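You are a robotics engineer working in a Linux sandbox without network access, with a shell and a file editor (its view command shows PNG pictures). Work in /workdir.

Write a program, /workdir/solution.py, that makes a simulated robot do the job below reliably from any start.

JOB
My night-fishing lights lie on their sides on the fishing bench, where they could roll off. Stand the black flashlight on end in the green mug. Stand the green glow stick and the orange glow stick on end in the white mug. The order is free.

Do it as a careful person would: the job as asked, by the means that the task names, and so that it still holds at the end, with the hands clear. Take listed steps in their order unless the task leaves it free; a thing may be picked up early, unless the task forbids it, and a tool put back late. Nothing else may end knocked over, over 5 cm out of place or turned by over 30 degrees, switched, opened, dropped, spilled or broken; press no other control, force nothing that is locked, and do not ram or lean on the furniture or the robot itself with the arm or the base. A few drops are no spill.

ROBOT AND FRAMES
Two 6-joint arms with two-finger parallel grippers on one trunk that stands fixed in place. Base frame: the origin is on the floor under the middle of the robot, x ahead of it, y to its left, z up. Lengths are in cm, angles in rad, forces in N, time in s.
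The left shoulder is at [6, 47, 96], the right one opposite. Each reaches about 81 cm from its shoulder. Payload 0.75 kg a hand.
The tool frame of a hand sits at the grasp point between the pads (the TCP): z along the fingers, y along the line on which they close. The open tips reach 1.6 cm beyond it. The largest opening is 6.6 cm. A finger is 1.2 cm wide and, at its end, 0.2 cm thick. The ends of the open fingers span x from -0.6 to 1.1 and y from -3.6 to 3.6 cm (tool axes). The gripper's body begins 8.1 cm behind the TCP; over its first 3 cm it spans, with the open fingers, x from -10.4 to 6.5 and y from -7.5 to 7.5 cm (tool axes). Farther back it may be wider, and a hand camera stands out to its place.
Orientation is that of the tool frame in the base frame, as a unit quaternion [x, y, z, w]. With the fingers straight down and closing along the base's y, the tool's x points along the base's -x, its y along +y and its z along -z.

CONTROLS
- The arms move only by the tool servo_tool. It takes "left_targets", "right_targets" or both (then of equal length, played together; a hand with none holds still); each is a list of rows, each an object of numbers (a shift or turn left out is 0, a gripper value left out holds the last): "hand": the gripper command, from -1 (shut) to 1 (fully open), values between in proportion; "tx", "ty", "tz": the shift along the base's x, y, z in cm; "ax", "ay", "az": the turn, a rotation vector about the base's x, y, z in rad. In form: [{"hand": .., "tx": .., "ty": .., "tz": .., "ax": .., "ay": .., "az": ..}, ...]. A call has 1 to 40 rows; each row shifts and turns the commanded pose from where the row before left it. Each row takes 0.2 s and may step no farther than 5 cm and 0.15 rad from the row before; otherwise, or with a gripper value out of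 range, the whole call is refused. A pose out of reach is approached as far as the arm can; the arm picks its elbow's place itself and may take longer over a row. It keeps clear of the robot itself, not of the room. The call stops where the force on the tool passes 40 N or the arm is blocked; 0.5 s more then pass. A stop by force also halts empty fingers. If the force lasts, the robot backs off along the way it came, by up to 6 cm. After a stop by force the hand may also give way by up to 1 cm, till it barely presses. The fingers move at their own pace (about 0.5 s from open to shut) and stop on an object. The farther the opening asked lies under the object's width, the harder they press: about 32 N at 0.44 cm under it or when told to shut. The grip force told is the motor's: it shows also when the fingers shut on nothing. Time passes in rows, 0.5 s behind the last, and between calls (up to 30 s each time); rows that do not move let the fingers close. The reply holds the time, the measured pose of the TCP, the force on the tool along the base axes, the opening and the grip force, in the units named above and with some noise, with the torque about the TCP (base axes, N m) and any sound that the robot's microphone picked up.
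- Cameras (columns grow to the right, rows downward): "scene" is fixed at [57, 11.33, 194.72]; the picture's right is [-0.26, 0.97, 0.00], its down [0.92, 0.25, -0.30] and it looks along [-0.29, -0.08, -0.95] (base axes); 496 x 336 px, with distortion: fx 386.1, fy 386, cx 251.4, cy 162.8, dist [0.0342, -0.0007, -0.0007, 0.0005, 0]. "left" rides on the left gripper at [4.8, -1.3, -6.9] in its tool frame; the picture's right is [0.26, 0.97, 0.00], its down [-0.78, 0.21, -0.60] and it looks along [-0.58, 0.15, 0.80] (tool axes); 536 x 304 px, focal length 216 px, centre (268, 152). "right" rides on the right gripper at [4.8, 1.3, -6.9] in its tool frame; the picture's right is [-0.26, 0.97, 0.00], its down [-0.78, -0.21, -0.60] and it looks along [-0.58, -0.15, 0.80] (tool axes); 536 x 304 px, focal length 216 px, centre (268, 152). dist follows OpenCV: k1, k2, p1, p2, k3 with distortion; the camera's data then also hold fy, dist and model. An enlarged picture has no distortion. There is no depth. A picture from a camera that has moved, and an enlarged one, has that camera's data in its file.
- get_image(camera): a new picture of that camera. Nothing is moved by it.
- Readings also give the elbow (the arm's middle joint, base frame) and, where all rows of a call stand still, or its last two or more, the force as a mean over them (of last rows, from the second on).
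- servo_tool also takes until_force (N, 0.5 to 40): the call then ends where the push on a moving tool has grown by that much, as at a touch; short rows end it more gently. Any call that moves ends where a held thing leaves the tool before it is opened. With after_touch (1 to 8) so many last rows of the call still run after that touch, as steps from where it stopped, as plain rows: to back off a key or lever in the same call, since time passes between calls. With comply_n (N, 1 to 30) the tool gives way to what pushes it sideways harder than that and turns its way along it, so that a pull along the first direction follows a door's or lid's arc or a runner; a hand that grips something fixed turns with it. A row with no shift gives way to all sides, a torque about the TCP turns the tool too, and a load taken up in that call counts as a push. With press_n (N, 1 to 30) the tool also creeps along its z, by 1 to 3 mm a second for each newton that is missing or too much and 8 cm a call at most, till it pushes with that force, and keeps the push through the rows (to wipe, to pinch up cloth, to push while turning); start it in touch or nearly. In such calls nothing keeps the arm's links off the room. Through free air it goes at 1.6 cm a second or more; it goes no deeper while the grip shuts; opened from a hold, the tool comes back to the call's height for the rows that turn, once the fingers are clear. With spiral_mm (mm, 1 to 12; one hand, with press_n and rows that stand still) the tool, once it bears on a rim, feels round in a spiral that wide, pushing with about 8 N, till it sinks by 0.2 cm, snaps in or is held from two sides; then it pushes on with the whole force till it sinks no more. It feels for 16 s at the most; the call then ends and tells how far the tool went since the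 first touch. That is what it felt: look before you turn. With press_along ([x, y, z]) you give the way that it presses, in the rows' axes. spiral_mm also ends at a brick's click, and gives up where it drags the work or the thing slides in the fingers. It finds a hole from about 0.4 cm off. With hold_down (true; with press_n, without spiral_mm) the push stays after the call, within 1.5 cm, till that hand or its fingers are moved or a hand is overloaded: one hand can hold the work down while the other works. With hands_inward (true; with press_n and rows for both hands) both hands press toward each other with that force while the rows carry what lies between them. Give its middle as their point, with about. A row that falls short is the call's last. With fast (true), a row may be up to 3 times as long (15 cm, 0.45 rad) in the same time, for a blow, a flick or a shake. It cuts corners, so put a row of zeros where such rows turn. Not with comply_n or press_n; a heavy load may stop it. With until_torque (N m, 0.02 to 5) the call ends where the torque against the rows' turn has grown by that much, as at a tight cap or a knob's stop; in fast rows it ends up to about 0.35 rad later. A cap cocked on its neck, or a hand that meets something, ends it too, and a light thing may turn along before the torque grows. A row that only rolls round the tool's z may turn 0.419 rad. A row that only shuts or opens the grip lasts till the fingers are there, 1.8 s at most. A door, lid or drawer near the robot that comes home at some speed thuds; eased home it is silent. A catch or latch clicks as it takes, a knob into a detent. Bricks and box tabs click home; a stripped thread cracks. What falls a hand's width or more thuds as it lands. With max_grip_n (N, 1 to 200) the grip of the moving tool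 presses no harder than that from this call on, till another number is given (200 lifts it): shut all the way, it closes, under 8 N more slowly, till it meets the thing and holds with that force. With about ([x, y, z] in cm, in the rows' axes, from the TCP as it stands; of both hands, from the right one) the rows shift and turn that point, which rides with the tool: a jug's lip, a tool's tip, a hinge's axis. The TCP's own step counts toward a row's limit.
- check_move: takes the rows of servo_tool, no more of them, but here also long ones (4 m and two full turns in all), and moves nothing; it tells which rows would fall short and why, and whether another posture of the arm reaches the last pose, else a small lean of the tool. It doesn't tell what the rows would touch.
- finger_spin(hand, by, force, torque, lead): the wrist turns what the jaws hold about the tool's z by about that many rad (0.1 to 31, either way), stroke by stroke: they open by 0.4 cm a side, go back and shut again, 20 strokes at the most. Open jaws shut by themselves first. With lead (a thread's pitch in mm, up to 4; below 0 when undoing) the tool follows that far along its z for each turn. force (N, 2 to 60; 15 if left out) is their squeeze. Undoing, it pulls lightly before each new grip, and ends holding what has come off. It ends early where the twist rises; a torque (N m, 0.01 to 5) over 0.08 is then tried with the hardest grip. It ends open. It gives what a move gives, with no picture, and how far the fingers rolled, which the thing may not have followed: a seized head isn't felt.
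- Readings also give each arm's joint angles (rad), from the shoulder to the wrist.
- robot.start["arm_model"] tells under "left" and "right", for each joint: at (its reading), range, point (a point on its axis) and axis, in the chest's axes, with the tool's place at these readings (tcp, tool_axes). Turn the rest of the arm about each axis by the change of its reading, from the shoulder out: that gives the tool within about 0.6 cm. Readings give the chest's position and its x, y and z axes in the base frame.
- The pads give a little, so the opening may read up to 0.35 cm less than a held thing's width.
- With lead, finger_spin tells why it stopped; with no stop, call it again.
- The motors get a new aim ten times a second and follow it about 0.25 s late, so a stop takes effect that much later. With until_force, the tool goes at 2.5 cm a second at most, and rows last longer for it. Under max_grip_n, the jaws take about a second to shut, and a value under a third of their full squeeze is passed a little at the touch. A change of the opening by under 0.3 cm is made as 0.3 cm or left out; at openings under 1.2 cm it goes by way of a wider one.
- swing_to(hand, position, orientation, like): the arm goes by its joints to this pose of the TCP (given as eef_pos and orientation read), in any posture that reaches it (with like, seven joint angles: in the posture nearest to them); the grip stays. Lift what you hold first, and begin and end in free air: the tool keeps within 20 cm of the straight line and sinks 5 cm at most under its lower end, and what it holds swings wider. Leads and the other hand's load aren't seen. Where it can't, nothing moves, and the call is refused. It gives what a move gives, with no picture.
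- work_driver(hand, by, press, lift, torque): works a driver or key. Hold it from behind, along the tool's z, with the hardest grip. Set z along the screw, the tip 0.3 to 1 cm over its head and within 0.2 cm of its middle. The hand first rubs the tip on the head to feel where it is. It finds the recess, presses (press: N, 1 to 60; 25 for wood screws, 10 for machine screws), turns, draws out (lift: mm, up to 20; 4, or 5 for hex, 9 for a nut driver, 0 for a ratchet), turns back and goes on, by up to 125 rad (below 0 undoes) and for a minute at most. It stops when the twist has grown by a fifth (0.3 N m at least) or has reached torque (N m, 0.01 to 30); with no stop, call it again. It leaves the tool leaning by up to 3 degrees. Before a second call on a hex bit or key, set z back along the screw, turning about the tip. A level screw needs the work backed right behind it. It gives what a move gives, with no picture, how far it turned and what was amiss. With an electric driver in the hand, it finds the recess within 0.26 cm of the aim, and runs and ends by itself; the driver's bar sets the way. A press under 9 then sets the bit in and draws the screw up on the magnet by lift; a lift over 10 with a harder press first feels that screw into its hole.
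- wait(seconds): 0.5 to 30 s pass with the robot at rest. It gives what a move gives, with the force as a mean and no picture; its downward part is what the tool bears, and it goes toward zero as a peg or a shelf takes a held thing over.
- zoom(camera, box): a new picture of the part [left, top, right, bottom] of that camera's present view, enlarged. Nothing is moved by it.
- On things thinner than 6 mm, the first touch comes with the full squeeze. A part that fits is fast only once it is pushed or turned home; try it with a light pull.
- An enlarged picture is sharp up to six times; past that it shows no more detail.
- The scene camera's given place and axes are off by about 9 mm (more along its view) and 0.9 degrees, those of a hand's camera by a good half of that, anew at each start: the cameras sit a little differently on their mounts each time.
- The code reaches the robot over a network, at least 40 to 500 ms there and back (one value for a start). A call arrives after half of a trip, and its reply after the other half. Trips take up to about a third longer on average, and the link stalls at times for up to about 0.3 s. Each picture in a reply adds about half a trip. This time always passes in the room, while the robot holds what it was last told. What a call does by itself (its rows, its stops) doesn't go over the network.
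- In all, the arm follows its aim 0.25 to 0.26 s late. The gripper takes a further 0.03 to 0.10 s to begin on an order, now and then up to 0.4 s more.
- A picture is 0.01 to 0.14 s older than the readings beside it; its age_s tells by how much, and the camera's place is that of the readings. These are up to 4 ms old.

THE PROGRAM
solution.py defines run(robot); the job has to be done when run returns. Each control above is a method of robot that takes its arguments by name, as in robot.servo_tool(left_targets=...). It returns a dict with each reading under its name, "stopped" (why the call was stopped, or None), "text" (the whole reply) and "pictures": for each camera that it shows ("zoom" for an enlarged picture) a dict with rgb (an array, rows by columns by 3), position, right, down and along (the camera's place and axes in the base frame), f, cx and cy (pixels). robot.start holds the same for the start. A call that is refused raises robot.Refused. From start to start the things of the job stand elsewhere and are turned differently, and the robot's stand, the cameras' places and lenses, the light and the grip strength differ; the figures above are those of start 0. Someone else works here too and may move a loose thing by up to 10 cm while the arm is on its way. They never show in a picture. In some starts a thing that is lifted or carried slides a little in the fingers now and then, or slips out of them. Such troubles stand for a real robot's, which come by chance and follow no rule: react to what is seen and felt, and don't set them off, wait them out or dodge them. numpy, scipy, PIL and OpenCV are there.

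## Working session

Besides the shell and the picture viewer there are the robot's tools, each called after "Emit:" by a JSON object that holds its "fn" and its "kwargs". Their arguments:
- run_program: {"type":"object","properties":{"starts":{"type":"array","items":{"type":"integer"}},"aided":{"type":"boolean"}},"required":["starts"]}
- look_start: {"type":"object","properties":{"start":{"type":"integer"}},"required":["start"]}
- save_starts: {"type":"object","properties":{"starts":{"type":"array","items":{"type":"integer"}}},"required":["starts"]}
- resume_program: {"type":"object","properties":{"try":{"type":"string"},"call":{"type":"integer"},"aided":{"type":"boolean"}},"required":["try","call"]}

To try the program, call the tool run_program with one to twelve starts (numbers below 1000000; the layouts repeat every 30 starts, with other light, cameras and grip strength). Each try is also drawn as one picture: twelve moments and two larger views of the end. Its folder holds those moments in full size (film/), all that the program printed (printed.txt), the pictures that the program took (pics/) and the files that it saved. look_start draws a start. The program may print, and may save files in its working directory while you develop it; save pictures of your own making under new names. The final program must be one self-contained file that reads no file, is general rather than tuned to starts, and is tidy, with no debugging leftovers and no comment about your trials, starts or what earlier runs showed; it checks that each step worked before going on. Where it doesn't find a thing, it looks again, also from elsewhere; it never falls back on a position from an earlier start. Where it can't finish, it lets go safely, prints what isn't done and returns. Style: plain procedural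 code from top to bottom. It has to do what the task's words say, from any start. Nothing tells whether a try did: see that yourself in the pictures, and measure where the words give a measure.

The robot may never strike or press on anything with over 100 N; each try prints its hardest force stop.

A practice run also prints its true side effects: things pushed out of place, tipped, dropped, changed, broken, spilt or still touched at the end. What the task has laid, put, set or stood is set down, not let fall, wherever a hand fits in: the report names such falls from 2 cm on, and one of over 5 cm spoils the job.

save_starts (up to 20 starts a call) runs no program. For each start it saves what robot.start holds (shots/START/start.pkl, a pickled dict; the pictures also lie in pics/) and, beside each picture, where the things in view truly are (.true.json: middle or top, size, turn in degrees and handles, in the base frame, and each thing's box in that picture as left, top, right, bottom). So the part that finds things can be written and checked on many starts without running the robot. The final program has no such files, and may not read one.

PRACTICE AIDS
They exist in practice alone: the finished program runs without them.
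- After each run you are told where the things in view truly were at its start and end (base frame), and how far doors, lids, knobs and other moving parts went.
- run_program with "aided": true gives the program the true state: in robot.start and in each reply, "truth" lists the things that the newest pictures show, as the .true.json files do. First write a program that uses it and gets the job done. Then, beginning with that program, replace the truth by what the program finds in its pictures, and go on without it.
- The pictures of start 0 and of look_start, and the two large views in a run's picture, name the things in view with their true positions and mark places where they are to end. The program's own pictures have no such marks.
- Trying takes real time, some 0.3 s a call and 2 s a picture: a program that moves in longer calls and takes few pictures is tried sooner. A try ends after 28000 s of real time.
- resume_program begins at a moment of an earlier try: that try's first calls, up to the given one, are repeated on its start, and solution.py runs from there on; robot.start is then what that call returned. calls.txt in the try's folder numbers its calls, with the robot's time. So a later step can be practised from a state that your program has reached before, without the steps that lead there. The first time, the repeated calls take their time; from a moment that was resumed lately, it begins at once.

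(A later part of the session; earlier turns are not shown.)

View /workdir/dev/v.png

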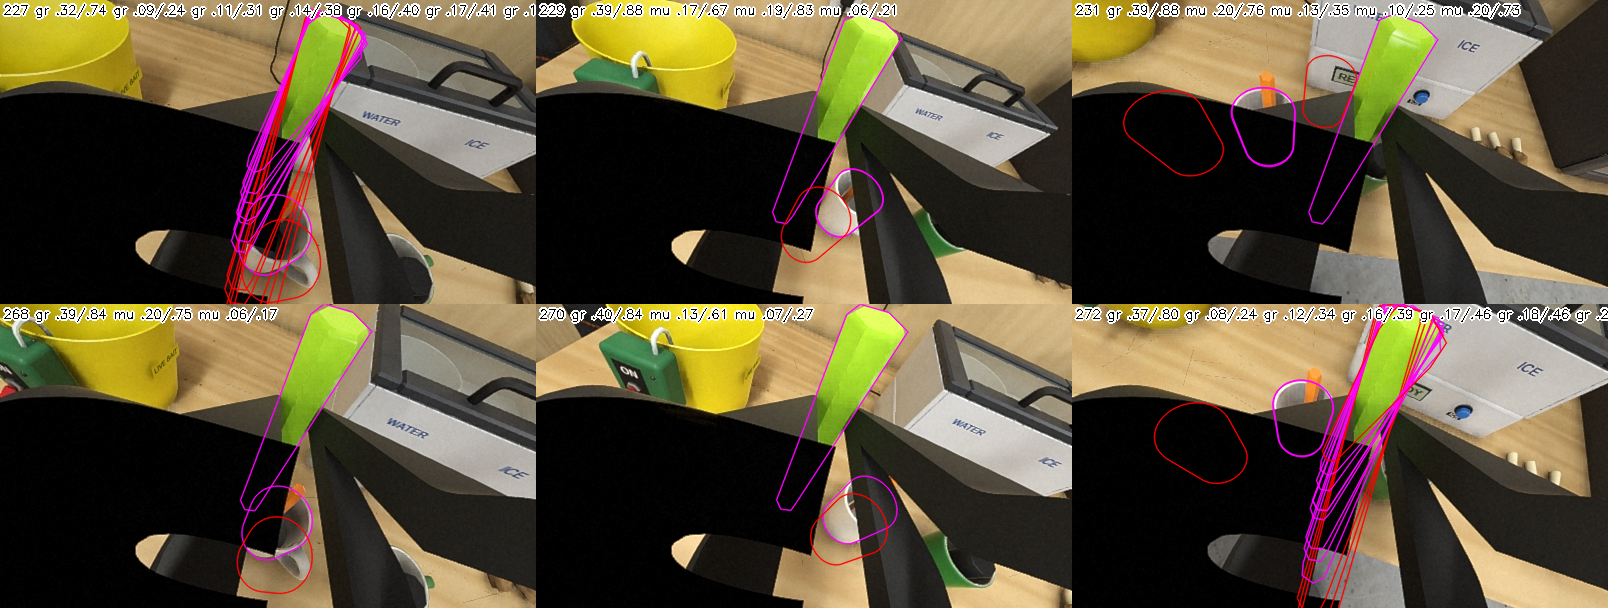

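```bash
cd /workdir && wc -l src/*.py && cat src/a_head.py && cat src/f_job.py
```

```text
  152 src/a_head.py
  308 src/b_vision.py
  289 src/c_plan.py
  126 src/d_motion.py
  248 src/e_survey.py
  301 src/f_job.py
 1424 total
"""Stand the flashlight in the green mug and both glow sticks in the white mug.

Each light is gripped near one end with the hand leaning back, so that a quarter
turn leaves it hanging upright with the hand camera looking down along it.  The
scene camera gives the rough layout; the hand camera guides the last centimetres.
Lengths are in cm and angles in rad.  A pose is a pair (position, rotation matrix).
"""
import itertools

import cv2
import numpy as np
from scipy.ndimage import map_coordinates
from scipy.spatial.transform import Rotation

UP = np.array([0.0, 0.0, 1.0])
BENCH = 88.0
BENCH_AREA = (22.0, 76.0, -62.0, 58.0)
CLUTTER_PLANE, CLUTTER_CELL = BENCH + 1.0, 0.5
MUG_RADIUS, MUG_BORE = 3.9, 3.5
MUG_RIM, MUG_FLOOR = BENCH + 9.5, BENCH + 0.7

# The lights are prisms; radius is taken over the corners and rest is the height of the lying axis.
# They are approached with that opening and held at one of the slants, with the fingertips
# at one of the insets from the end that is to be the top (the best first).
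# The hand feels its way down to dip below the grip as it was seen, and to sink below the mug's floor.
STICK = dict(cue="stick", length=14.0, radius=0.8, sides=6, rest=0.7, mug="white mug",
             opening=4.0, dip=1.5, sink=1.5, insets=(3.0, 4.0, 1.8), slants=np.radians([60, 53, 67, 46, 74, 80]))
LIGHTS = {
    "flashlight": dict(cue="flashlight", length=10.0, radius=2.0, sides=8, rest=1.9, mug="green mug",
                       opening=6.6, dip=0.25, sink=0.5, insets=(1.8,), slants=np.radians([52, 47, 57, 62])),
    "green stick": STICK,
    "orange stick": STICK,
}
MUGS = ("green mug", "white mug")

SIDE = {"right": 1, "left": -1}
UPPER_ARM, UPPER_ARM_BEND, FOREARM, HAND_LENGTH = 30.59, 0.1974, 30.0, 20.0
TIP = np.array([0.3, 0.0, 1.6])
FULL_OPENING = 6.6
# The joints' ranges, less the stretched elbow and the straight wrist, where the arm loses its way.
JOINT_LOW = np.array([-3.05, -1.81, 0.28, -3.05, 0.25, -3.05])
JOINT_HIGH = np.array([3.05, 1.22, 3.10, 3.05, 2.19, 3.05])
# With the elbow bent less than this, the joints' friction alone can read as enough force to stop a move.
STIFF_ELBOW = 1.0
# A first guess at how far a joint's command has to lead before friction lets the joint move.
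JOINT_PLAY = np.array([0.004, 0.016, 0.010, 0.004, 0.004, 0.004])
# The way in to a grip (tool axes), which keeps the light in view, and the distances at which the hand looks.
WAY_IN, STATIONS = np.array([-0.2, 0.0, 1.0]), (14.0, 7.0, 3.0)
LIFT = 13.0
# Heights over its final place at which a held light stops while the hand looks again.
HEIGHTS = (10.0, 6.0, 0.7)
# How much the fingers open to let go, and how often the bench is looked over and a light tried.
RELEASE, ROUNDS = 1.1, 14
# Sideways leans of the hand, which keep its wide body off a mug beside the light.
ROLLS = (0.0, -0.18, 0.18, -0.36, 0.36, -0.52, 0.52, -0.66, 0.66)


# ---------------------------------------------------------------- geometry

def turn(vector):
    return Rotation.from_rotvec(vector).as_matrix()


def turn_vector(matrix):
    return Rotation.from_matrix(matrix).as_rotvec()


def unit(vector):
    return vector / np.linalg.norm(vector, axis=-1, keepdims=True)


def apart(first, second):
    """The level distance between two points."""
    return np.linalg.norm((first - second)[..., :2], axis=-1)


def level(heading):
    return np.stack([np.cos(heading), np.sin(heading), 0 * heading], -1)


def ring(radius, count=48, start=0.0):
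    return radius * level(start + np.arange(count) * 2 * np.pi / count)


def place(pose, points):
    """Points of a body frame in the base frame."""
    return pose[0] + np.asarray(points) @ pose[1].T


def chain(outer, inner):
    return place(outer, inner[0]), outer[1] @ inner[1]


def inverse(pose):
    return -pose[1].T @ pose[0], pose[1].T


def lying(centre, heading):
    """Pose of a lying light: z runs along it and y across it, level with the bench."""
    along = level(heading)
    return np.array(centre, float), np.column_stack([-UP, np.cross(UP, along), along])


def upright(foot, down, name, heading=0.0):
    """Pose of a light standing on its foot: z runs down along it and x toward the heading."""
    across = unit(np.cross(down, level(heading)))
    return foot - down * LIGHTS[name]["length"] / 2, np.column_stack([np.cross(across, down), across, down])


def light_corners(name, grown=0.0):
    light = LIGHTS[name]
    face, half = ring(light["radius"] + grown, light["sides"], np.pi / light["sides"]), light["length"] / 2 + grown
    return np.vstack([face - UP * half, face + UP * half])


def mug_corners(grown=0.0):
    """A mug's body; its frame is at the middle of the rim, with x toward the handle."""
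    return np.vstack([ring(MUG_RADIUS + grown), ring(MUG_RADIUS + grown) - UP * (MUG_RIM - BENCH)])


def finger_corners(side, opening, back):
    """One finger in the tool frame, from its tip back to z = back."""
    corners = []
    for z in (TIP[2], back):
        depth = TIP[2] - z
        for x in (-0.2 - 0.35 * depth, 0.79 + 0.2 * depth):
            for y in (0.04 + 0.094 * depth, 0.17 + 0.45 * depth):
                corners.append([x, side * (opening / 2 + y), z])
    return np.array(corners)


def grip_pose(name, slant, inset, roll=0.0):
    """The tool's pose in a light's frame: fingers at an angle to it, their tips inset from its top end."""
    light = LIGHTS[name]
    depth = min(0.6, light["rest"] - 0.5 * abs(np.cos(slant)) - 1.3 * light["radius"] * abs(np.sin(roll)))
    rotation = turn(roll * UP) @ turn([0, slant, 0])
    return np.array([depth, 0, inset - light["length"] / 2]) - rotation @ TIP, rotation


def backed(pose, distance):
    """A tool pose drawn back along its fingers."""
    return pose[0] - distance * pose[1][:, 2], pose[1]


def station(pose, distance):
    """A tool pose on the way in to a grip."""
    return place(pose, -distance * WAY_IN), pose[1]


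def raised(pose, height):
    return pose[0] + height * UP, pose[1]


# ---------------------------------------------------------------- the job

def is_holding(arm):
    """Tell from the fingers' width whether the light is still between them."""
    if arm["held"] and abs(arm["width"] - (1.85 * LIGHTS[arm["held"][0]]["radius"] - 0.1)) > 0.55:
        print(f"The {arm['held'][0]} is not in the fingers.")
        arm["held"] = None
    return arm["held"] is not None


def see_lying(robot, arm, plan, light, reach):
    """Find the light ahead of the fingers, within reach of where it was; gives its pose or None."""
    name, view = plan["name"], hand_view(robot, arm)
    pose, share, quality = fit_light(view, name, name, nearby(light, reach, 0.1), [1, 1, 0.4 + 0.4 * reach], 0.15, 14)
    pose = laid_level(pose, plan["inset"] - LIGHTS[name]["length"] / 2)
    moved = (chain(pose, plan["grip"])[0] - chain(light, plan["grip"])[0]) @ light[1]
    near = abs(moved[1]) < reach + 0.8 and np.linalg.norm(moved) < 4
    return pose if share > 0.3 and quality > 0.45 and near else None


def top_unmoved(view, name, pose):
    """Tell whether the top of a held light still shows where it was."""
    points, outward, cue = silhouette(view, pose, light_corners(name), name)
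    top = points[:, 2] < 0.1 - LIGHTS[name]["length"] / 2
    offset, strength, visible = find_edges(view, pose, (points[top], outward[top], cue), 6)
    return np.sum((strength > 0.3) & (abs(offset) < 3)) >= 0.4 * visible.sum()


def fit_held(view, name, before):
    """Fit a held light in the tool frame, taking the least slide that explains the picture; or give None."""
    def fit(guesses, bonus):
        pose, share, quality = fit_light(view, name, name, guesses, [0.3, 0.12, 0.3], [0.025, 0.04], 12)
        return share + quality + bonus - 0.4 * (not top_unmoved(view, name, pose)), quality, pose

    fits, pivot = [fit([before], 0.15)], place(inverse(before), TIP) * UP
    for angle in np.arange(-0.84, 0.4, 0.12) if fits[0][1] < 0.8 else ():
        position, rotation = chain(before, chain((pivot, turn(angle * before[1][1])), (-pivot, np.eye(3))))
        guesses = [(position + along * rotation[:, 2] + depth * np.cross([0, 1, 0], rotation[:, 2]), rotation)
                   for along in range(-3, 3) for depth in (-0.5, 0, 0.5)]
        fits.append(fit(guesses, -0.4 * abs(angle)))
    _, quality, pose = max(fits, key=lambda fit: fit[0])
    return pose if quality > 0.45 else None


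def see_held(robot, arm, over_wood=False):
    """Find how the light sits in the fingers now; gives the view, with the light masked, and whether it did.

    The flashlight's foot can't be told from a dark background, so unless it is over wood only its top is checked.
    """
    (name, before), view = arm["held"], hand_view(robot, arm)
    from_tool = dict(view, pose=arm["mount"])
    if name == "flashlight" and not over_wood:
        pose = before if top_unmoved(from_tool, name, before) else None
    else:
        pose = fit_held(from_tool, name, before)
    arm.update(held=(name, pose or before), view=view)
    hide(view, place(chain(tool_pose(arm), arm["held"][1]), light_corners(name, 0.1)))
    return view, pose is not None


def take(robot, world, arm, plan):
    """Grip a lying light and lift it; tells whether it sits well in the fingers."""
    name, light = plan["name"], plan["light"]
    world["tried"].append((name, arm["hand"], plan["slant"]))
    set_fingers(robot, arm, plan["opening"])
    if not swing(robot, world, arm, plan["start"]):
        return False
    for back, reach in zip(STATIONS[1:] + (0.9,), (2.5, 1.5, 1.0)):
        light = see_lying(robot, arm, plan, light, reach)
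        if light is None:
            print(f"The {name} is not where it was.")
            world["vacant"].append(plan["light"][0])
            return False
        tool = chain(light, plan["grip"])
        if not go_to(robot, arm, station(tool, back), 0.15 + 0.06 * back):
            print(f"The hand was held up on its way to the {name}.")
            return False
    touch_down(robot, arm, tool, LIGHTS[name]["dip"], tool[1] @ WAY_IN)
    tool = tool_pose(arm)[0], tool[1]
    if not set_fingers(robot, arm, 0):
        follow(robot, arm, [raised(tool_pose(arm), 0.2)])
        set_fingers(robot, arm, 0)
    arm["held"] = name, inverse(plan["grip"])
    if is_holding(arm):
        del world["things"][name]
        arm["taken"] = tool, (tool[0] + plan["lift"], tool[1])
        follow(robot, arm, [raised(tool, 1.5), arm["taken"][1]], 1.5)
    if not is_holding(arm):
        return False
    see_held(robot, arm)
    depth, _, along = place(inverse(arm["held"][1]), TIP)
    return depth > -0.6 * LIGHTS[name]["radius"] and along > 0.7 - LIGHTS[name]["length"] / 2


def foot_of(tool, held):
    return place(chain(tool, held[1]), UP * LIGHTS[held[0]]["length"] / 2)


def release_pose(world, arm):
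    """The tool pose, nearest to its present heading, that stands the held light in its mug.

    It is raised as far as is needed for the opening fingers to stay off the rim.
    """
    name, in_hand = arm["held"]
    offset, down = stand_spot(world, name)
    centre = world["things"][LIGHTS[name]["mug"]][0]
    facing = chain(tool_pose(arm), in_hand)[1][:, 0]
    light = upright(centre + offset - UP * (MUG_RIM - MUG_FLOOR), down, name, np.arctan2(facing[1], facing[0]))
    tool = chain(light, inverse(in_hand))
    fingers = np.vstack([finger_corners(side, arm["width"] + RELEASE, back)
                         for side in (-1, 1) for back in np.arange(-4, 1.6, 0.2)])
    fingers = place(tool, fingers) - centre
    over_rim = fingers[np.hypot(fingers[:, 0], fingers[:, 1]) > MUG_BORE - 0.3]
    return raised(tool, max(0.0, 0.1 - over_rim[:, 2].min()))


def plan_looks(world, arm, hover):
    """Postures near the one over the mug that show the mug past the fingers and the held light against wood."""
    hand, name, looks = arm["hand"], arm["held"][0], []
    position, rotation, _ = arm_pose(hand, hover)
    ahead = unit(rotation[:, 2] * [1, 1, 0])
    aside, rim = np.cross(UP, ahead), world["things"][LIGHTS[name]["mug"]][0] + ring(MUG_RADIUS + 1.0)
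    for back, side, rise, bow in itertools.product((0, 4, 8, 12), range(-12, 13, 4), (1, 5), (0, 0.25, 0.5)):
        tool = position - back * ahead + side * aside + rise * UP, turn(bow * aside) @ rotation
        camera, foot, joints = chain(tool, arm["mount"]), foot_of(tool, arm["held"]), joints_for(hand, [tool])
        seen = np.mean(sample(arm["view"]["hidden"], project(dict(arm["view"], pose=camera), rim), 1.0) == 0)
        backdrop = camera[0] + (foot - camera[0]) * (BENCH + 1 - camera[0][2]) / (foot[2] - camera[0][2])
        plain = min(gap_to_things(world, backdrop[None])[0], min(backdrop[0], foot[0]) - world["clutter"]["edge"] - 2)
        if headroom(joints) > 0.08 and clearance(world, hand, joints, arm["width"], arm["held"])[0] > 2:
            score = min(seen, 0.9) + 0.08 * min(plain, 2) - 0.01 * (np.hypot(back, side) + rise) - 0.1 * bow
            score += min(headroom(joints), 0.28)
            looks.append((score, joints[0]))
    return [joints for _, joints in sorted(looks, key=lambda look: -look[0])]


def swing_to_first(robot, world, arm, goals):
    """Carry the held light to the first of some postures that it can get to."""
    return any(is_holding(arm) and swing(robot, world, arm, goal) for goal in goals[:4]) and is_holding(arm)


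def find_mug_from_aside(robot, world, arm):
    """Carry the held light to where the hand sees its mug, from more sides if need be; gives its place or None."""
    hovers, eyes = plan_stands(world, arm["hand"], arm["held"], posture(arm)), []
    while hovers and len(eyes) < 3:
        looks = [joints for joints in plan_looks(world, arm, hovers[0])
                 if all(np.linalg.norm(arm_pose(arm["hand"], joints)[0] - eye) > 9 for eye in eyes)]
        if not swing_to_first(robot, world, arm, looks):
            break
        eyes.append(tool_pose(arm)[0])
        centre = locate_mug(arm, see_held(robot, arm, True)[0], world, LIGHTS[arm["held"][0]]["mug"], 14)
        if centre is not None:
            return centre
    return None


def view_from_above(robot, world, arm):
    """The scene camera's view of a held stick, shifted so that the stick is where the hand has it; or None."""
    name, tool = arm["held"][0], tool_pose(arm)
    light, steps = chain(tool, arm["held"][1]), np.arange(-3, 3.1, 0.5)
    view = enlarge(robot, world, world["view"], light[0] - 4 * UP)
    guesses = [(light[0] + shift, light[1]) for shift in itertools.product(steps, steps, [0])]
    seen, share, _ = fit_light(view, name, name, guesses, [0.6, 0.6, 0.1], 0.025, 8)
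    foot = UP * LIGHTS[name]["length"] / 2
    view["pose"] = view["pose"][0] + place(light, foot) - place(seen, foot), view["pose"][1]
    hide(view, place(light, light_corners(name, 0.2)))
    for ball in hand_balls(arm["hand"], arm["width"]):
        hide(view, place(tool, ball[:3]) + ring(ball[3], 12))
    return view if share > 0.3 else None


def mug_below(robot, world, arm, view, reach):
    """Find the mug under the held light in the hand's view, or else from above; gives its place or None."""
    name = arm["held"][0]
    mug = world["things"][LIGHTS[name]["mug"]]
    pose, share, quality = fit_mug_below(view, mug, reach)
    if (share < 0.15 or quality < 0.55) and name != "flashlight":
        view = view_from_above(robot, world, arm)
        if view is not None:
            pose, share, quality = max((pose, share, quality), fit_mug_below(view, mug, reach), key=lambda fit: fit[1])
    return pose[0] if share > 0.12 and quality > 0.45 else None


def lower_into_mug(robot, world, arm):
    """Lower the held light into the mug below it, looking at both on the way; tells whether it got down."""
    name = arm["held"][0]
    mug, heights, reach = LIGHTS[name]["mug"], list(HEIGHTS), 4.5
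    for _ in range(len(HEIGHTS) + 3):
        foot = foot_of(tool_pose(arm), arm["held"])
        outside = foot[2] > MUG_RIM - 1
        view, known = see_held(robot, arm)
        risen = foot_of(tool_pose(arm), arm["held"])[2] - foot[2]
        if (outside and not known) or (not outside and risen > 1.2):
            print(f"The {name} has slid in the fingers.")
            return False
        centre = mug_below(robot, world, arm, view, reach)
        if centre is not None:
            carry_along(world, mug, centre)
        elif outside:
            print(f"The {mug} doesn't show below the {name}.")
            return False
        tool, reach = release_pose(world, arm), 1.2
        off = foot_of(tool_pose(arm), arm["held"]) - foot_of(tool, arm["held"])
        astray = np.linalg.norm(off[:2])
        if astray > 5 or np.linalg.norm(turn_vector(tool[1] @ tool_pose(arm)[1].T)) > 0.3:
            return False
        height = off[2] if astray > (2.0 if heights[0] == HEIGHTS[0] else 0.9) else heights.pop(0)
        if not (go_to(robot, arm, raised(tool, height)) and is_holding(arm)):
            print(f"The {name} did not get into the {mug}.")
            return False
        if not heights:
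            touch_down(robot, arm, tool, LIGHTS[name]["sink"])
            return True
    return False


def stand(robot, world, arm):
    """Carry the held light to its mug and stand it in there; tells whether it was seen standing."""
    name, tried = arm["held"][0], []
    for _ in range(4):
        centre = find_mug_from_aside(robot, world, arm)
        if centre is None:
            return False
        carry_along(world, LIGHTS[name]["mug"], centre)
        hovers = plan_stands(world, arm["hand"], arm["held"], posture(arm))
        hovers.sort(key=lambda joints: sum(abs(joints - other).max() < 0.25 for other in tried))
        if not swing_to_first(robot, world, arm, hovers):
            return False
        tried.append(posture(arm))
        if lower_into_mug(robot, world, arm):
            let_go(robot, arm)
            world["placed"].append(name)
            return note_if_standing(arm, hand_view(robot, arm), world, name)
        if is_holding(arm):
            depth = MUG_RIM - foot_of(tool_pose(arm), arm["held"])[2]
            follow(robot, arm, [raised(tool_pose(arm), max(0.5, depth + 3))], 1.0)
        if not is_holding(arm):
            return False
    return False


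def let_go(robot, arm):
    """Open the fingers a little and draw them back from what they held."""
    set_fingers(robot, arm, arm["width"] + RELEASE)
    arm["held"] = None
    follow(robot, arm, [backed(tool_pose(arm), 5)], 0.8)
    set_fingers(robot, arm, FULL_OPENING)


def lay_down(robot, world, arm):
    """Lay the held light where it is easy to take up again, or else back where it was taken."""
    lays = itertools.islice(plan_lays(world, arm["hand"], arm["held"], arm["taken"][0][0]), 6)
    for tool, above in [(tool, raised(tool, LIFT)) for tool in lays] + [arm["taken"]]:
        if is_holding(arm) and swing(robot, world, arm, joints_for(arm["hand"], [above])[0]):
            break
    else:
        tool = tool_pose(arm)
    if is_holding(arm):
        lowest = place(chain(tool, arm["held"][1]), light_corners(arm["held"][0]))[:, 2].min()
        tool = raised(tool, max(0.0, BENCH - lowest - 0.3))
        go_to(robot, arm, raised(tool, 1.2))
        touch_down(robot, arm, tool, 0.75)
        let_go(robot, arm)


def withdraw(robot, world, arm):
    """Bring an empty hand back from wherever it stopped."""
    position, rotation = tool_pose(arm)
    if position[2] < MUG_RIM:
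        set_fingers(robot, arm, arm["width"] + RELEASE)
        follow(robot, arm, [backed((position, rotation), min(12, (position[2] - MUG_RIM - 2) / rotation[2, 2]))], 1.5)
    park(robot, world, arm)


def run(robot):
    arms = {hand: make_arm(robot, hand) for hand in SIDE}
    world = dict(things={}, placed=[], standing=[], tried=[], vacant=[], slack=0.0, scene_shift=np.zeros(3))
    for hand, arm in arms.items():
        calibrate_mount(make_view(robot.start["pictures"][hand]), arm)
        follow(robot, arm, [park_pose(hand)], 4)
    calibrated, idle = False, 0
    for _ in range(ROUNDS):
        survey(robot, world)
        calibrated = calibrated or calibrate_scene(robot, world, arms)
        search_by_hand(robot, world, arms)
        plan = plan_next(world)
        idle = 0 if plan else idle + 1
        if len(world["standing"]) == len(LIGHTS) or idle == 3:
            break
        if plan is not None:
            arm = arms[plan["hand"]]
            if take(robot, world, arm, plan) and plan["direct"]:
                stand(robot, world, arm)
            if is_holding(arm):
                lay_down(robot, world, arm)
            withdraw(robot, world, arm)
    for name, light in LIGHTS.items():
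        if name in world["standing"]:
            print(f"The {name} stands in the {light['mug']}.")
        else:
            print(f"Not done: the {name} does not stand in the {light['mug']}.")
```

```bash
cd /workdir && cat src/d_motion.py && cat src/e_survey.py
```

```text
# ---------------------------------------------------------------- moving the arms

def read_pose(reply, hand):
    return np.array(reply[f"{hand}_eef_pos"], float), Rotation.from_quat(reply[f"{hand}_orientation"]).as_matrix()


def make_arm(robot, hand):
    """An arm's state: its readings, its camera's mount and what is known of its errors.

    twist turns the tool frame as read into the true one; lead is how far each joint's command is ahead
    within its play; held is the name of the light in the fingers and its pose in the tool frame.
    """
    pose = read_pose(robot.start, hand)
    mount = chain(inverse(pose), camera_pose(robot.start["pictures"][hand]))
    return dict(hand=hand, read=pose, width=robot.start[f"{hand}_width"], given_mount=mount, mount=mount,
                mount_fit=0.5, twist=np.eye(3), play=JOINT_PLAY, lead=np.zeros(6), held=None)


def tool_pose(arm):
    return arm["read"][0], arm["read"][1] @ arm["twist"]


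def posture(arm):
    return joints_for(arm["hand"], [tool_pose(arm)])[0]


def steps_between(first, last, step):
    """Equal shifts and turns that lead from one pose to another."""
    shift, swing = last[0] - first[0], turn_vector(last[1] @ first[1].T)
    count = int(max(np.linalg.norm(shift) / step, np.linalg.norm(swing) / 0.13)) + 1
    return [(shift / count, swing / count)] * count


def rows_through(poses, step):
    """The rows that shift and turn the commanded pose through a run of poses."""
    return [dict(zip(("tx", "ty", "tz", "ax", "ay", "az"), np.concatenate(row).tolist()))
            for first, last in zip(poses, poses[1:]) for row in steps_between(first, last, step)]


def send(robot, arm, rows):
    """Play rows on an arm; tells whether they ran to their end."""
    for first in range(0, len(rows), 40):
        reply = robot.servo_tool(**{f"{arm['hand']}_targets": rows[first:first + 40]})
        arm.update(read=read_pose(reply, arm["hand"]), width=reply[f"{arm['hand']}_width"], stop=reply["stopped"])
        if arm["stop"]:
            return False
    return True


def follow(robot, arm, poses, step=2.5, resumes=6):
    """Lead the tool along straight lines through poses, taking up each joint's play where it turns back."""
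    path = [arm["read"]]
    for position, rotation in poses:
        for shift, swing in steps_between(path[-1], (position, rotation @ arm["twist"].T), step):
            path.append((path[-1][0] + shift, turn(swing) @ path[-1][1]))
    joints, leads = joints_for(arm["hand"], path), [arm["lead"]]
    for change in np.diff(joints, axis=0):
        leads.append(np.clip(leads[-1] + 8 * change, -arm["play"], arm["play"]))
    aims = list(zip(*arm_pose(arm["hand"], joints + leads - leads[0])[:2]))
    if not send(robot, arm, rows_through(aims, step + 0.5)):
        arm["lead"] = np.zeros(6)
        by_friction = "force" in arm["stop"] and posture(arm)[2] < STIFF_ELBOW
        nearest = np.argmin(abs(joints_for(arm["hand"], poses) - posture(arm)).max(1))
        return by_friction and resumes > 0 and follow(robot, arm, poses[nearest:], step, resumes - 1)
    arm["lead"] = leads[-1]
    if abs(joints[-1] - joints[0]).max() < 0.15:
        taken_up = leads[-1] - leads[0] + joints[-1] - joints_for(arm["hand"], [arm["read"]])[0]
        reversed_ = abs(leads[-1] - leads[0]) > 1.6 * arm["play"]
        play = np.clip(0.4 * arm["play"] + 0.3 * abs(taken_up), 0.4 * JOINT_PLAY, 2 * JOINT_PLAY)
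        arm["play"] = np.where(reversed_, play, arm["play"])
        arm["lead"] = np.clip(np.where(abs(leads[-1]) > 0.9 * abs(arm["play"]), 2 * leads[-1], leads[0] + taken_up),
                              -arm["play"], arm["play"])
    return True


def ease_off(robot, arm, lag):
    """Take back the part of the command by which it lies beyond the tool, so that nothing is pressed."""
    position, rotation, _ = arm_pose(arm["hand"], joints_for(arm["hand"], [arm["read"]])[0] + arm["lead"])
    send(robot, arm, rows_through([(position + lag, rotation), arm["read"]], 0.5))
    arm["lead"] = np.zeros(6)


def go_to(robot, arm, pose, tolerance=0.25):
    """Go straight to a pose and correct what is left over; tells whether nothing held the tool up."""
    lag = np.zeros(3)
    for _ in range(3):
        if not follow(robot, arm, [pose], 1.0):
            return False
        miss = pose[0] - arm["read"][0]
        lag += miss
        if np.linalg.norm(lag) > 1.7:
            ease_off(robot, arm, lag)
            return False
        if np.linalg.norm(miss) < tolerance:
            break
    return True


def touch_down(robot, arm, pose, depth, way=-UP):
    """Lower the tool to a pose and on along a way, down to a depth or till it trails its command; then ease off."""
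    aim, free = pose[0][2], follow(robot, arm, [pose], 0.5)
    while free and aim > pose[0][2] - depth + 0.1 and arm["read"][0][2] - aim < 0.5:
        position, rotation = tool_pose(arm)
        aim, free = aim - 0.25, follow(robot, arm, [(position - 0.25 * way / way[2], rotation)])
    if free:
        ease_off(robot, arm, UP * min(0.0, aim - arm["read"][0][2]))


def swing(robot, world, arm, goal):
    """Take the arm through free air to a posture."""
    joints = plan_swing(world, arm["hand"], posture(arm), goal, arm["width"], arm["held"])
    return joints is not None and follow(robot, arm, list(zip(*arm_pose(arm["hand"], joints[1:])[:2])))


def set_fingers(robot, arm, opening):
    return send(robot, arm, [{"hand": float(np.clip(2 * opening / FULL_OPENING - 1, -1, 1))}])


def park(robot, world, arm):
    """Take an empty hand to its place out of the scene camera's view, by way of a rise if need be."""
    for _ in range(3):
        if swing(robot, world, arm, park_posture(arm["hand"])):
            break
        follow(robot, arm, [raised(backed(tool_pose(arm), 3), 4)])
    arm["twist"] = np.eye(3)

# ---------------------------------------------------------------- finding the things

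def scene_view(robot, world, box=None):
    """A picture from the scene camera, or an enlarged part of it, with the parked hands masked."""
    if box is None:
        view = make_view(robot.get_image(camera="scene")["pictures"]["scene"])
    else:
        view = make_view(robot.zoom(camera="scene", box=box)["pictures"]["zoom"])
    view["pose"] = view["pose"][0] + world["scene_shift"], view["pose"][1]
    for hand in SIDE:
        hide(view, place(park_pose(hand), np.vstack([ball[:3] + ring(ball[3] + 2, 8) for ball in hand_balls(hand, FULL_OPENING)])))
    return view


def enlarge(robot, world, view, point):
    size = np.array(view["hidden"].shape[::-1])
    middle = np.clip(project(view, point), size / 8, size * 7 / 8)
    return scene_view(robot, world, np.r_[middle - size / 8, middle + size / 8].round().astype(int).tolist())


def hand_view(robot, arm):
    """A picture from a hand's camera, with the fingers masked."""
    view = make_view(robot.get_image(camera=arm["hand"])["pictures"][arm["hand"]])
    arm["read"] = chain(view["pose"], inverse(arm["given_mount"]))
    if arm["mount_fit"] < 0.85 and arm["width"] > FULL_OPENING - 0.1:
        calibrate_mount(view, arm)
    view["pose"] = chain(tool_pose(arm), arm["mount"])
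    for side in (-1, 1):
        root = itertools.product((-3.6, 0.5), side * (arm["width"] / 2 + np.array([0.5, 5.0])), (-5.0, -8.0))
        for part in (finger_corners(side, arm["width"], -5.5), list(root)):
            hide(view, place(tool_pose(arm), part), margin=4)
    return view


def calibrate_mount(view, arm):
    """Find how the camera truly sits on the hand from where the open fingers show."""
    def outlines(at):
        parts = [silhouette(view, at, finger_corners(side, arm["width"], -2.5), "flashlight", 120) for side in (-1, 1)]
        return [(points[points[:, 2] > -2.2], outward[points[:, 2] > -2.2], cue) for points, outward, cue in parts]

    tool, _, quality = fit_pose(view, outlines, arm["read"], 0.6, 0.01, 28)
    if quality > arm["mount_fit"]:
        arm.update(mount=chain(inverse(tool), view["pose"]), mount_fit=quality)


def note_mug(world, view, centre, taken=()):
    """Tell which mug it is that has its rim there, find its handle and note it; gives its name."""
    green, _, points = overhead(view, "green", MUG_RIM - 2, around(centre, 8), 0.2)
    name = "green mug" if green[apart(points, centre) < 8].mean() > 0.015 else "white mug"
    view = dict(view, hidden=view["hidden"].copy())
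    hide(view, centre + mug_corners())
    headings = np.arange(72) * np.pi / 36
    pixels = project(view, centre - 1.5 * UP + np.arange(4.5, 7.4, 0.2)[:, None, None] * level(headings))
    seen = sample(view["hidden"], pixels, 1.0) == 0
    cover = (sample(view["cues"]["cool"], pixels) * seen).sum(0) / (seen.sum(0) + 1)
    score = sum(weight * np.roll(cover, by) for by, weight in ((-5, -1), (-1, 0.5), (0, 1), (1, 0.5), (5, -1)))
    if name not in taken:
        if name in world["things"]:
            carry_along(world, name, centre)
        world["things"][name] = centre, turn(headings[np.argmax(score)] * UP)
    return name


def known_mugs(world):
    return [name for name in MUGS if name in world["things"]]


def find_mugs(robot, world, view):
    """Find the mugs in the scene camera's view, confirming each in an enlarged picture."""
    fits, noted = [], []
    for guess, score in spot_mugs(view, (bench_edge(view), *BENCH_AREA[1:]), 5):
        pose, share, _ = fit_mug(view, guess, [1, 1, 0.03], 0.01, 3)
        expected = any(np.linalg.norm(pose[0] - world["things"][name][0]) < 4 for name in known_mugs(world))
        fits.append((score + share + 0.3 * expected, pose))
    for score, pose in sorted(fits, key=lambda fit: -fit[0])[:2]:
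        if score > 0.92:
            close = enlarge(robot, world, view, pose[0] - 3 * UP)
            noted.append(note_mug(world, close, fit_mug(close, pose, [1, 1, 0.03], 0.01, 6)[0][0], noted))


def carry_along(world, mug, centre):
    """Note a mug's new place, and that of the lights in it."""
    shift = centre - world["things"][mug][0]
    for name in [mug] + [name for name in world["standing"] if LIGHTS[name]["mug"] == mug]:
        world["things"][name] = world["things"][name][0] + shift, world["things"][name][1]


def name_light(view, pose, cue):
    """Which light a fitted one is, by its colour."""
    if cue == "flashlight":
        return cue
    pixels = project(view, place(pose, np.linspace(-0.8, 0.8, 12)[:, None, None] * light_corners("green stick")))
    return max(("green stick", "orange stick"), key=lambda name: sample(view["cues"][name], pixels).sum())


def find_lying(robot, world, view):
    """Find the lights that lie on the bench, confirming each in an enlarged picture.

    Places in a mug are passed over, and so are those at which a hand has twice found nothing.
    """
    found, best = {}, {name: 1.25 if name in world["placed"] else 1.0 for name in LIGHTS}
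    for names in (["flashlight"], ["green stick", "orange stick"]):
        kind, cue = names[0], LIGHTS[names[0]]["cue"]
        fits = [fit_light(view, kind, cue, nearby(guess, 1.5, 0.12), [1, 1, 0.03], [0.1, 0.02], 3)
                for guess in spot_lights(view, kind, bench_edge(view), 5)]
        for guess, share, _ in sorted(fits, key=lambda fit: -fit[1]):
            in_mug = any(apart(guess[0], world["things"][mug][0]) < MUG_RADIUS + 1 for mug in known_mugs(world))
            vacant = sum(apart(guess[0], spot) < 2 for spot in world["vacant"]) >= 2
            if share > 0.35 and not in_mug and not vacant and min(best[name] for name in names) < 1.4:
                close, guesses = enlarge(robot, world, view, guess[0]), nearby(laid_level(guess), 1.2, 0.1)
                pose, share, _ = fit_light(close, kind, cue, guesses, [0.6, 0.6, 0.03], [0.1, 0.02], 8)
                name, evidence = name_light(close, pose, cue), share + light_contrast(close, kind, cue, pose)
                if share > 0.45 and evidence > best[name]:
                    found[name], best[name] = laid_level(pose), evidence
    return found


def laid_level(pose, about=0.0):
    """A fitted light turned level about a point of its axis."""
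    heading = np.arctan2(pose[1][1, 2], pose[1][0, 2])
    return lying(place(pose, about * UP) - about * level(heading), heading)


def survey(robot, world):
    """Map the bench from the scene camera; the mugs and what stands in them are kept where they don't show."""
    view = world["view"] = scene_view(robot, world)
    find_mugs(robot, world, view)
    found = find_lying(robot, world, view)
    world["standing"] = [name for name in world["standing"] if name not in found]
    world["things"] = {name: world["things"][name] for name in known_mugs(world) + world["standing"]} | found
    world["clutter"] = map_clutter(view, world["things"])


def locate_mug(arm, view, world, name, reach):
    """Find a mug in a hand's view, within reach of where it was; gives the middle of its rim or None.

    As the mug stands upright, its seeming tilt is the hand's error, and is taken out.
    """
    centre = world["things"][name][0]
    others = [world["things"][other][0] for other in known_mugs(world) if other != name]
    fits = [fit_mug(view, (centre, np.eye(3)), [1, 1, 0.6], 0.05, 16)]
    if fits[0][1] < 0.4 or fits[0][2] < 0.7:
        fits += [fit_mug(view, pose, [1, 1, 0.6], 0.05, 10) for pose, _ in spot_mugs(view, around(centre, reach), 3)]
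    fits = [(pose, share, quality) for pose, share, quality in fits
            if share > 0.24 and share * quality > 0.14 and all(np.linalg.norm(pose[0] - other) > 6 for other in others)]
    if not fits:
        return None
    mug = max(fits, key=lambda fit: fit[1] + fit[2])[0]
    fix, (position, rotation) = turn(np.cross(mug[1][:, 2], UP)), tool_pose(arm)
    arm["twist"] = arm["read"][1].T @ fix @ rotation
    view["pose"] = chain(tool_pose(arm), arm["mount"])
    return position + fix @ (mug[0] - position)


def look_down_on(robot, world, arm, point):
    """Take a hand's picture from above a point, or give None where the hand can't get."""
    hand = arm["hand"]
    x, y, _ = point - shoulder(hand)
    for room, tilt, heading, distance in itertools.product((0.25, 0.05), (0, 0.25, 0.5), (0, np.arctan2(y, x)), (12, 17)):
        rotation = turn(heading * UP) @ turn([0, -tilt, 0]) @ park_pose(hand)[1]
        goal = joints_for(hand, [(np.r_[point[:2], MUG_RIM] - rotation @ [-5, 0, distance], rotation)])
        if headroom(goal) > room and clearance(world, hand, goal, FULL_OPENING)[0] > 2.5:
            if swing(robot, world, arm, goal[0]):
                return hand_view(robot, arm)
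    return None


def nearer_arm(arms, point):
    return arms["left" if point[1] > 0 else "right"]


def calibrate_scene(robot, world, arms):
    """Look at a mug with a hand, and shift the scene camera and its map so that both agree."""
    for name in known_mugs(world):
        arm = nearer_arm(arms, world["things"][name][0])
        view = look_down_on(robot, world, arm, world["things"][name][0])
        centre = None if view is None else locate_mug(arm, view, world, name, 12)
        park(robot, world, arm)
        if centre is not None and np.linalg.norm(centre - world["things"][name][0]) < 6:
            shift = (centre - world["things"][name][0]) * [1, 1, 0]
            world["scene_shift"] = world["scene_shift"] + shift
            world["things"] = {thing: (pose[0] + shift, pose[1]) for thing, pose in world["things"].items()}
            clutter = world["clutter"]
            clutter.update(eye=clutter["eye"] + shift, origin=clutter["origin"] + shift, edge=clutter["edge"] + shift[0])
            return True
    return False


def note_if_standing(arm, view, world, name):
    """Look for a light in its mug in a hand's view, and note how it stands there."""
    light = LIGHTS[name]
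    centre = locate_mug(arm, view, world, light["mug"], 6)
    if centre is not None:
        carry_along(world, light["mug"], centre)
    centre = world["things"][light["mug"]][0]
    spots = np.vstack([np.zeros((1, 3)), ring(0.5, 6), ring(1, 12)]) * (MUG_BORE - light["radius"])
    depth = UP * (MUG_RIM - MUG_FLOOR)
    guesses = [upright(centre - depth + foot, unit(foot - top - depth), name) for foot in spots for top in spots]
    pose, _, quality = fit_light(view, name, "shade" if name == "flashlight" else name, guesses, [0.7, 0.7, 0.3], 0.1, 12)
    inside = apart(pose[0], centre) < MUG_BORE and pose[1][2, 2] < -0.8
    top = project(view, place(pose, np.outer(np.linspace(-0.5, -0.17, 12) * light["length"], UP)))
    seen = sample(view["hidden"], top, 1.0) == 0
    if inside and quality > 0.3 and np.sum(sample(view["cues"][name], top) * seen) > 0.5 * max(seen.sum(), 5):
        world["things"][name] = pose
        world["standing"].append(name)
    return name in world["standing"]


def note_missing(view, world):
    """Look on the bench in a hand's view for the things whose place isn't known, and note them."""
    edge = world["clutter"]["edge"]
    if len(known_mugs(world)) < len(MUGS):
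        for guess, _ in spot_mugs(view, (edge, *BENCH_AREA[1:]), 3):
            pose, share, quality = fit_mug(view, guess, [1, 1, 0.3], 0.03, 10)
            if share > 0.4 and quality > 0.5:
                note_mug(world, view, np.r_[pose[0][:2], MUG_RIM], known_mugs(world))
    for name in LIGHTS:
        for guess in spot_lights(view, name, edge, 3) if name not in world["things"] else ():
            pose, share, _ = fit_light(view, name, name, nearby(guess, 1.5, 0.12), [1, 1, 0.5], [0.1, 0.05], 8)
            if share > 0.5 and share + light_contrast(view, name, name, pose) > 1.1:
                position, rotation = laid_level(pose)
                world["things"].setdefault(name, (np.r_[position[:2], guess[0][2]], rotation))


def search_by_hand(robot, world, arms):
    """Look with the hands for what the scene camera doesn't show: along the bench, then in the mugs.

    A light that was put into its mug is looked for there before it is believed to be elsewhere.
    """
    for y in (-35, -15, 12, 30):
        if len(world["things"]) < len(MUGS) + len(LIGHTS):
            point = np.array([world["clutter"]["edge"] + 10, y, BENCH])
            arm = nearer_arm(arms, point)
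            view = look_down_on(robot, world, arm, point)
            if view is not None:
                note_missing(view, world)
            park(robot, world, arm)
            world["clutter"] = map_clutter(scene_view(robot, world), world["things"])
    for name, light in LIGHTS.items():
        doubtful = name not in world["things"] or name in world["placed"]
        if doubtful and name not in world["standing"] and light["mug"] in world["things"]:
            point = world["things"][light["mug"]][0]
            arm = nearer_arm(arms, point)
            view = look_down_on(robot, world, arm, point)
            if view is not None:
                note_if_standing(arm, view, world, name)
            park(robot, world, arm)
```

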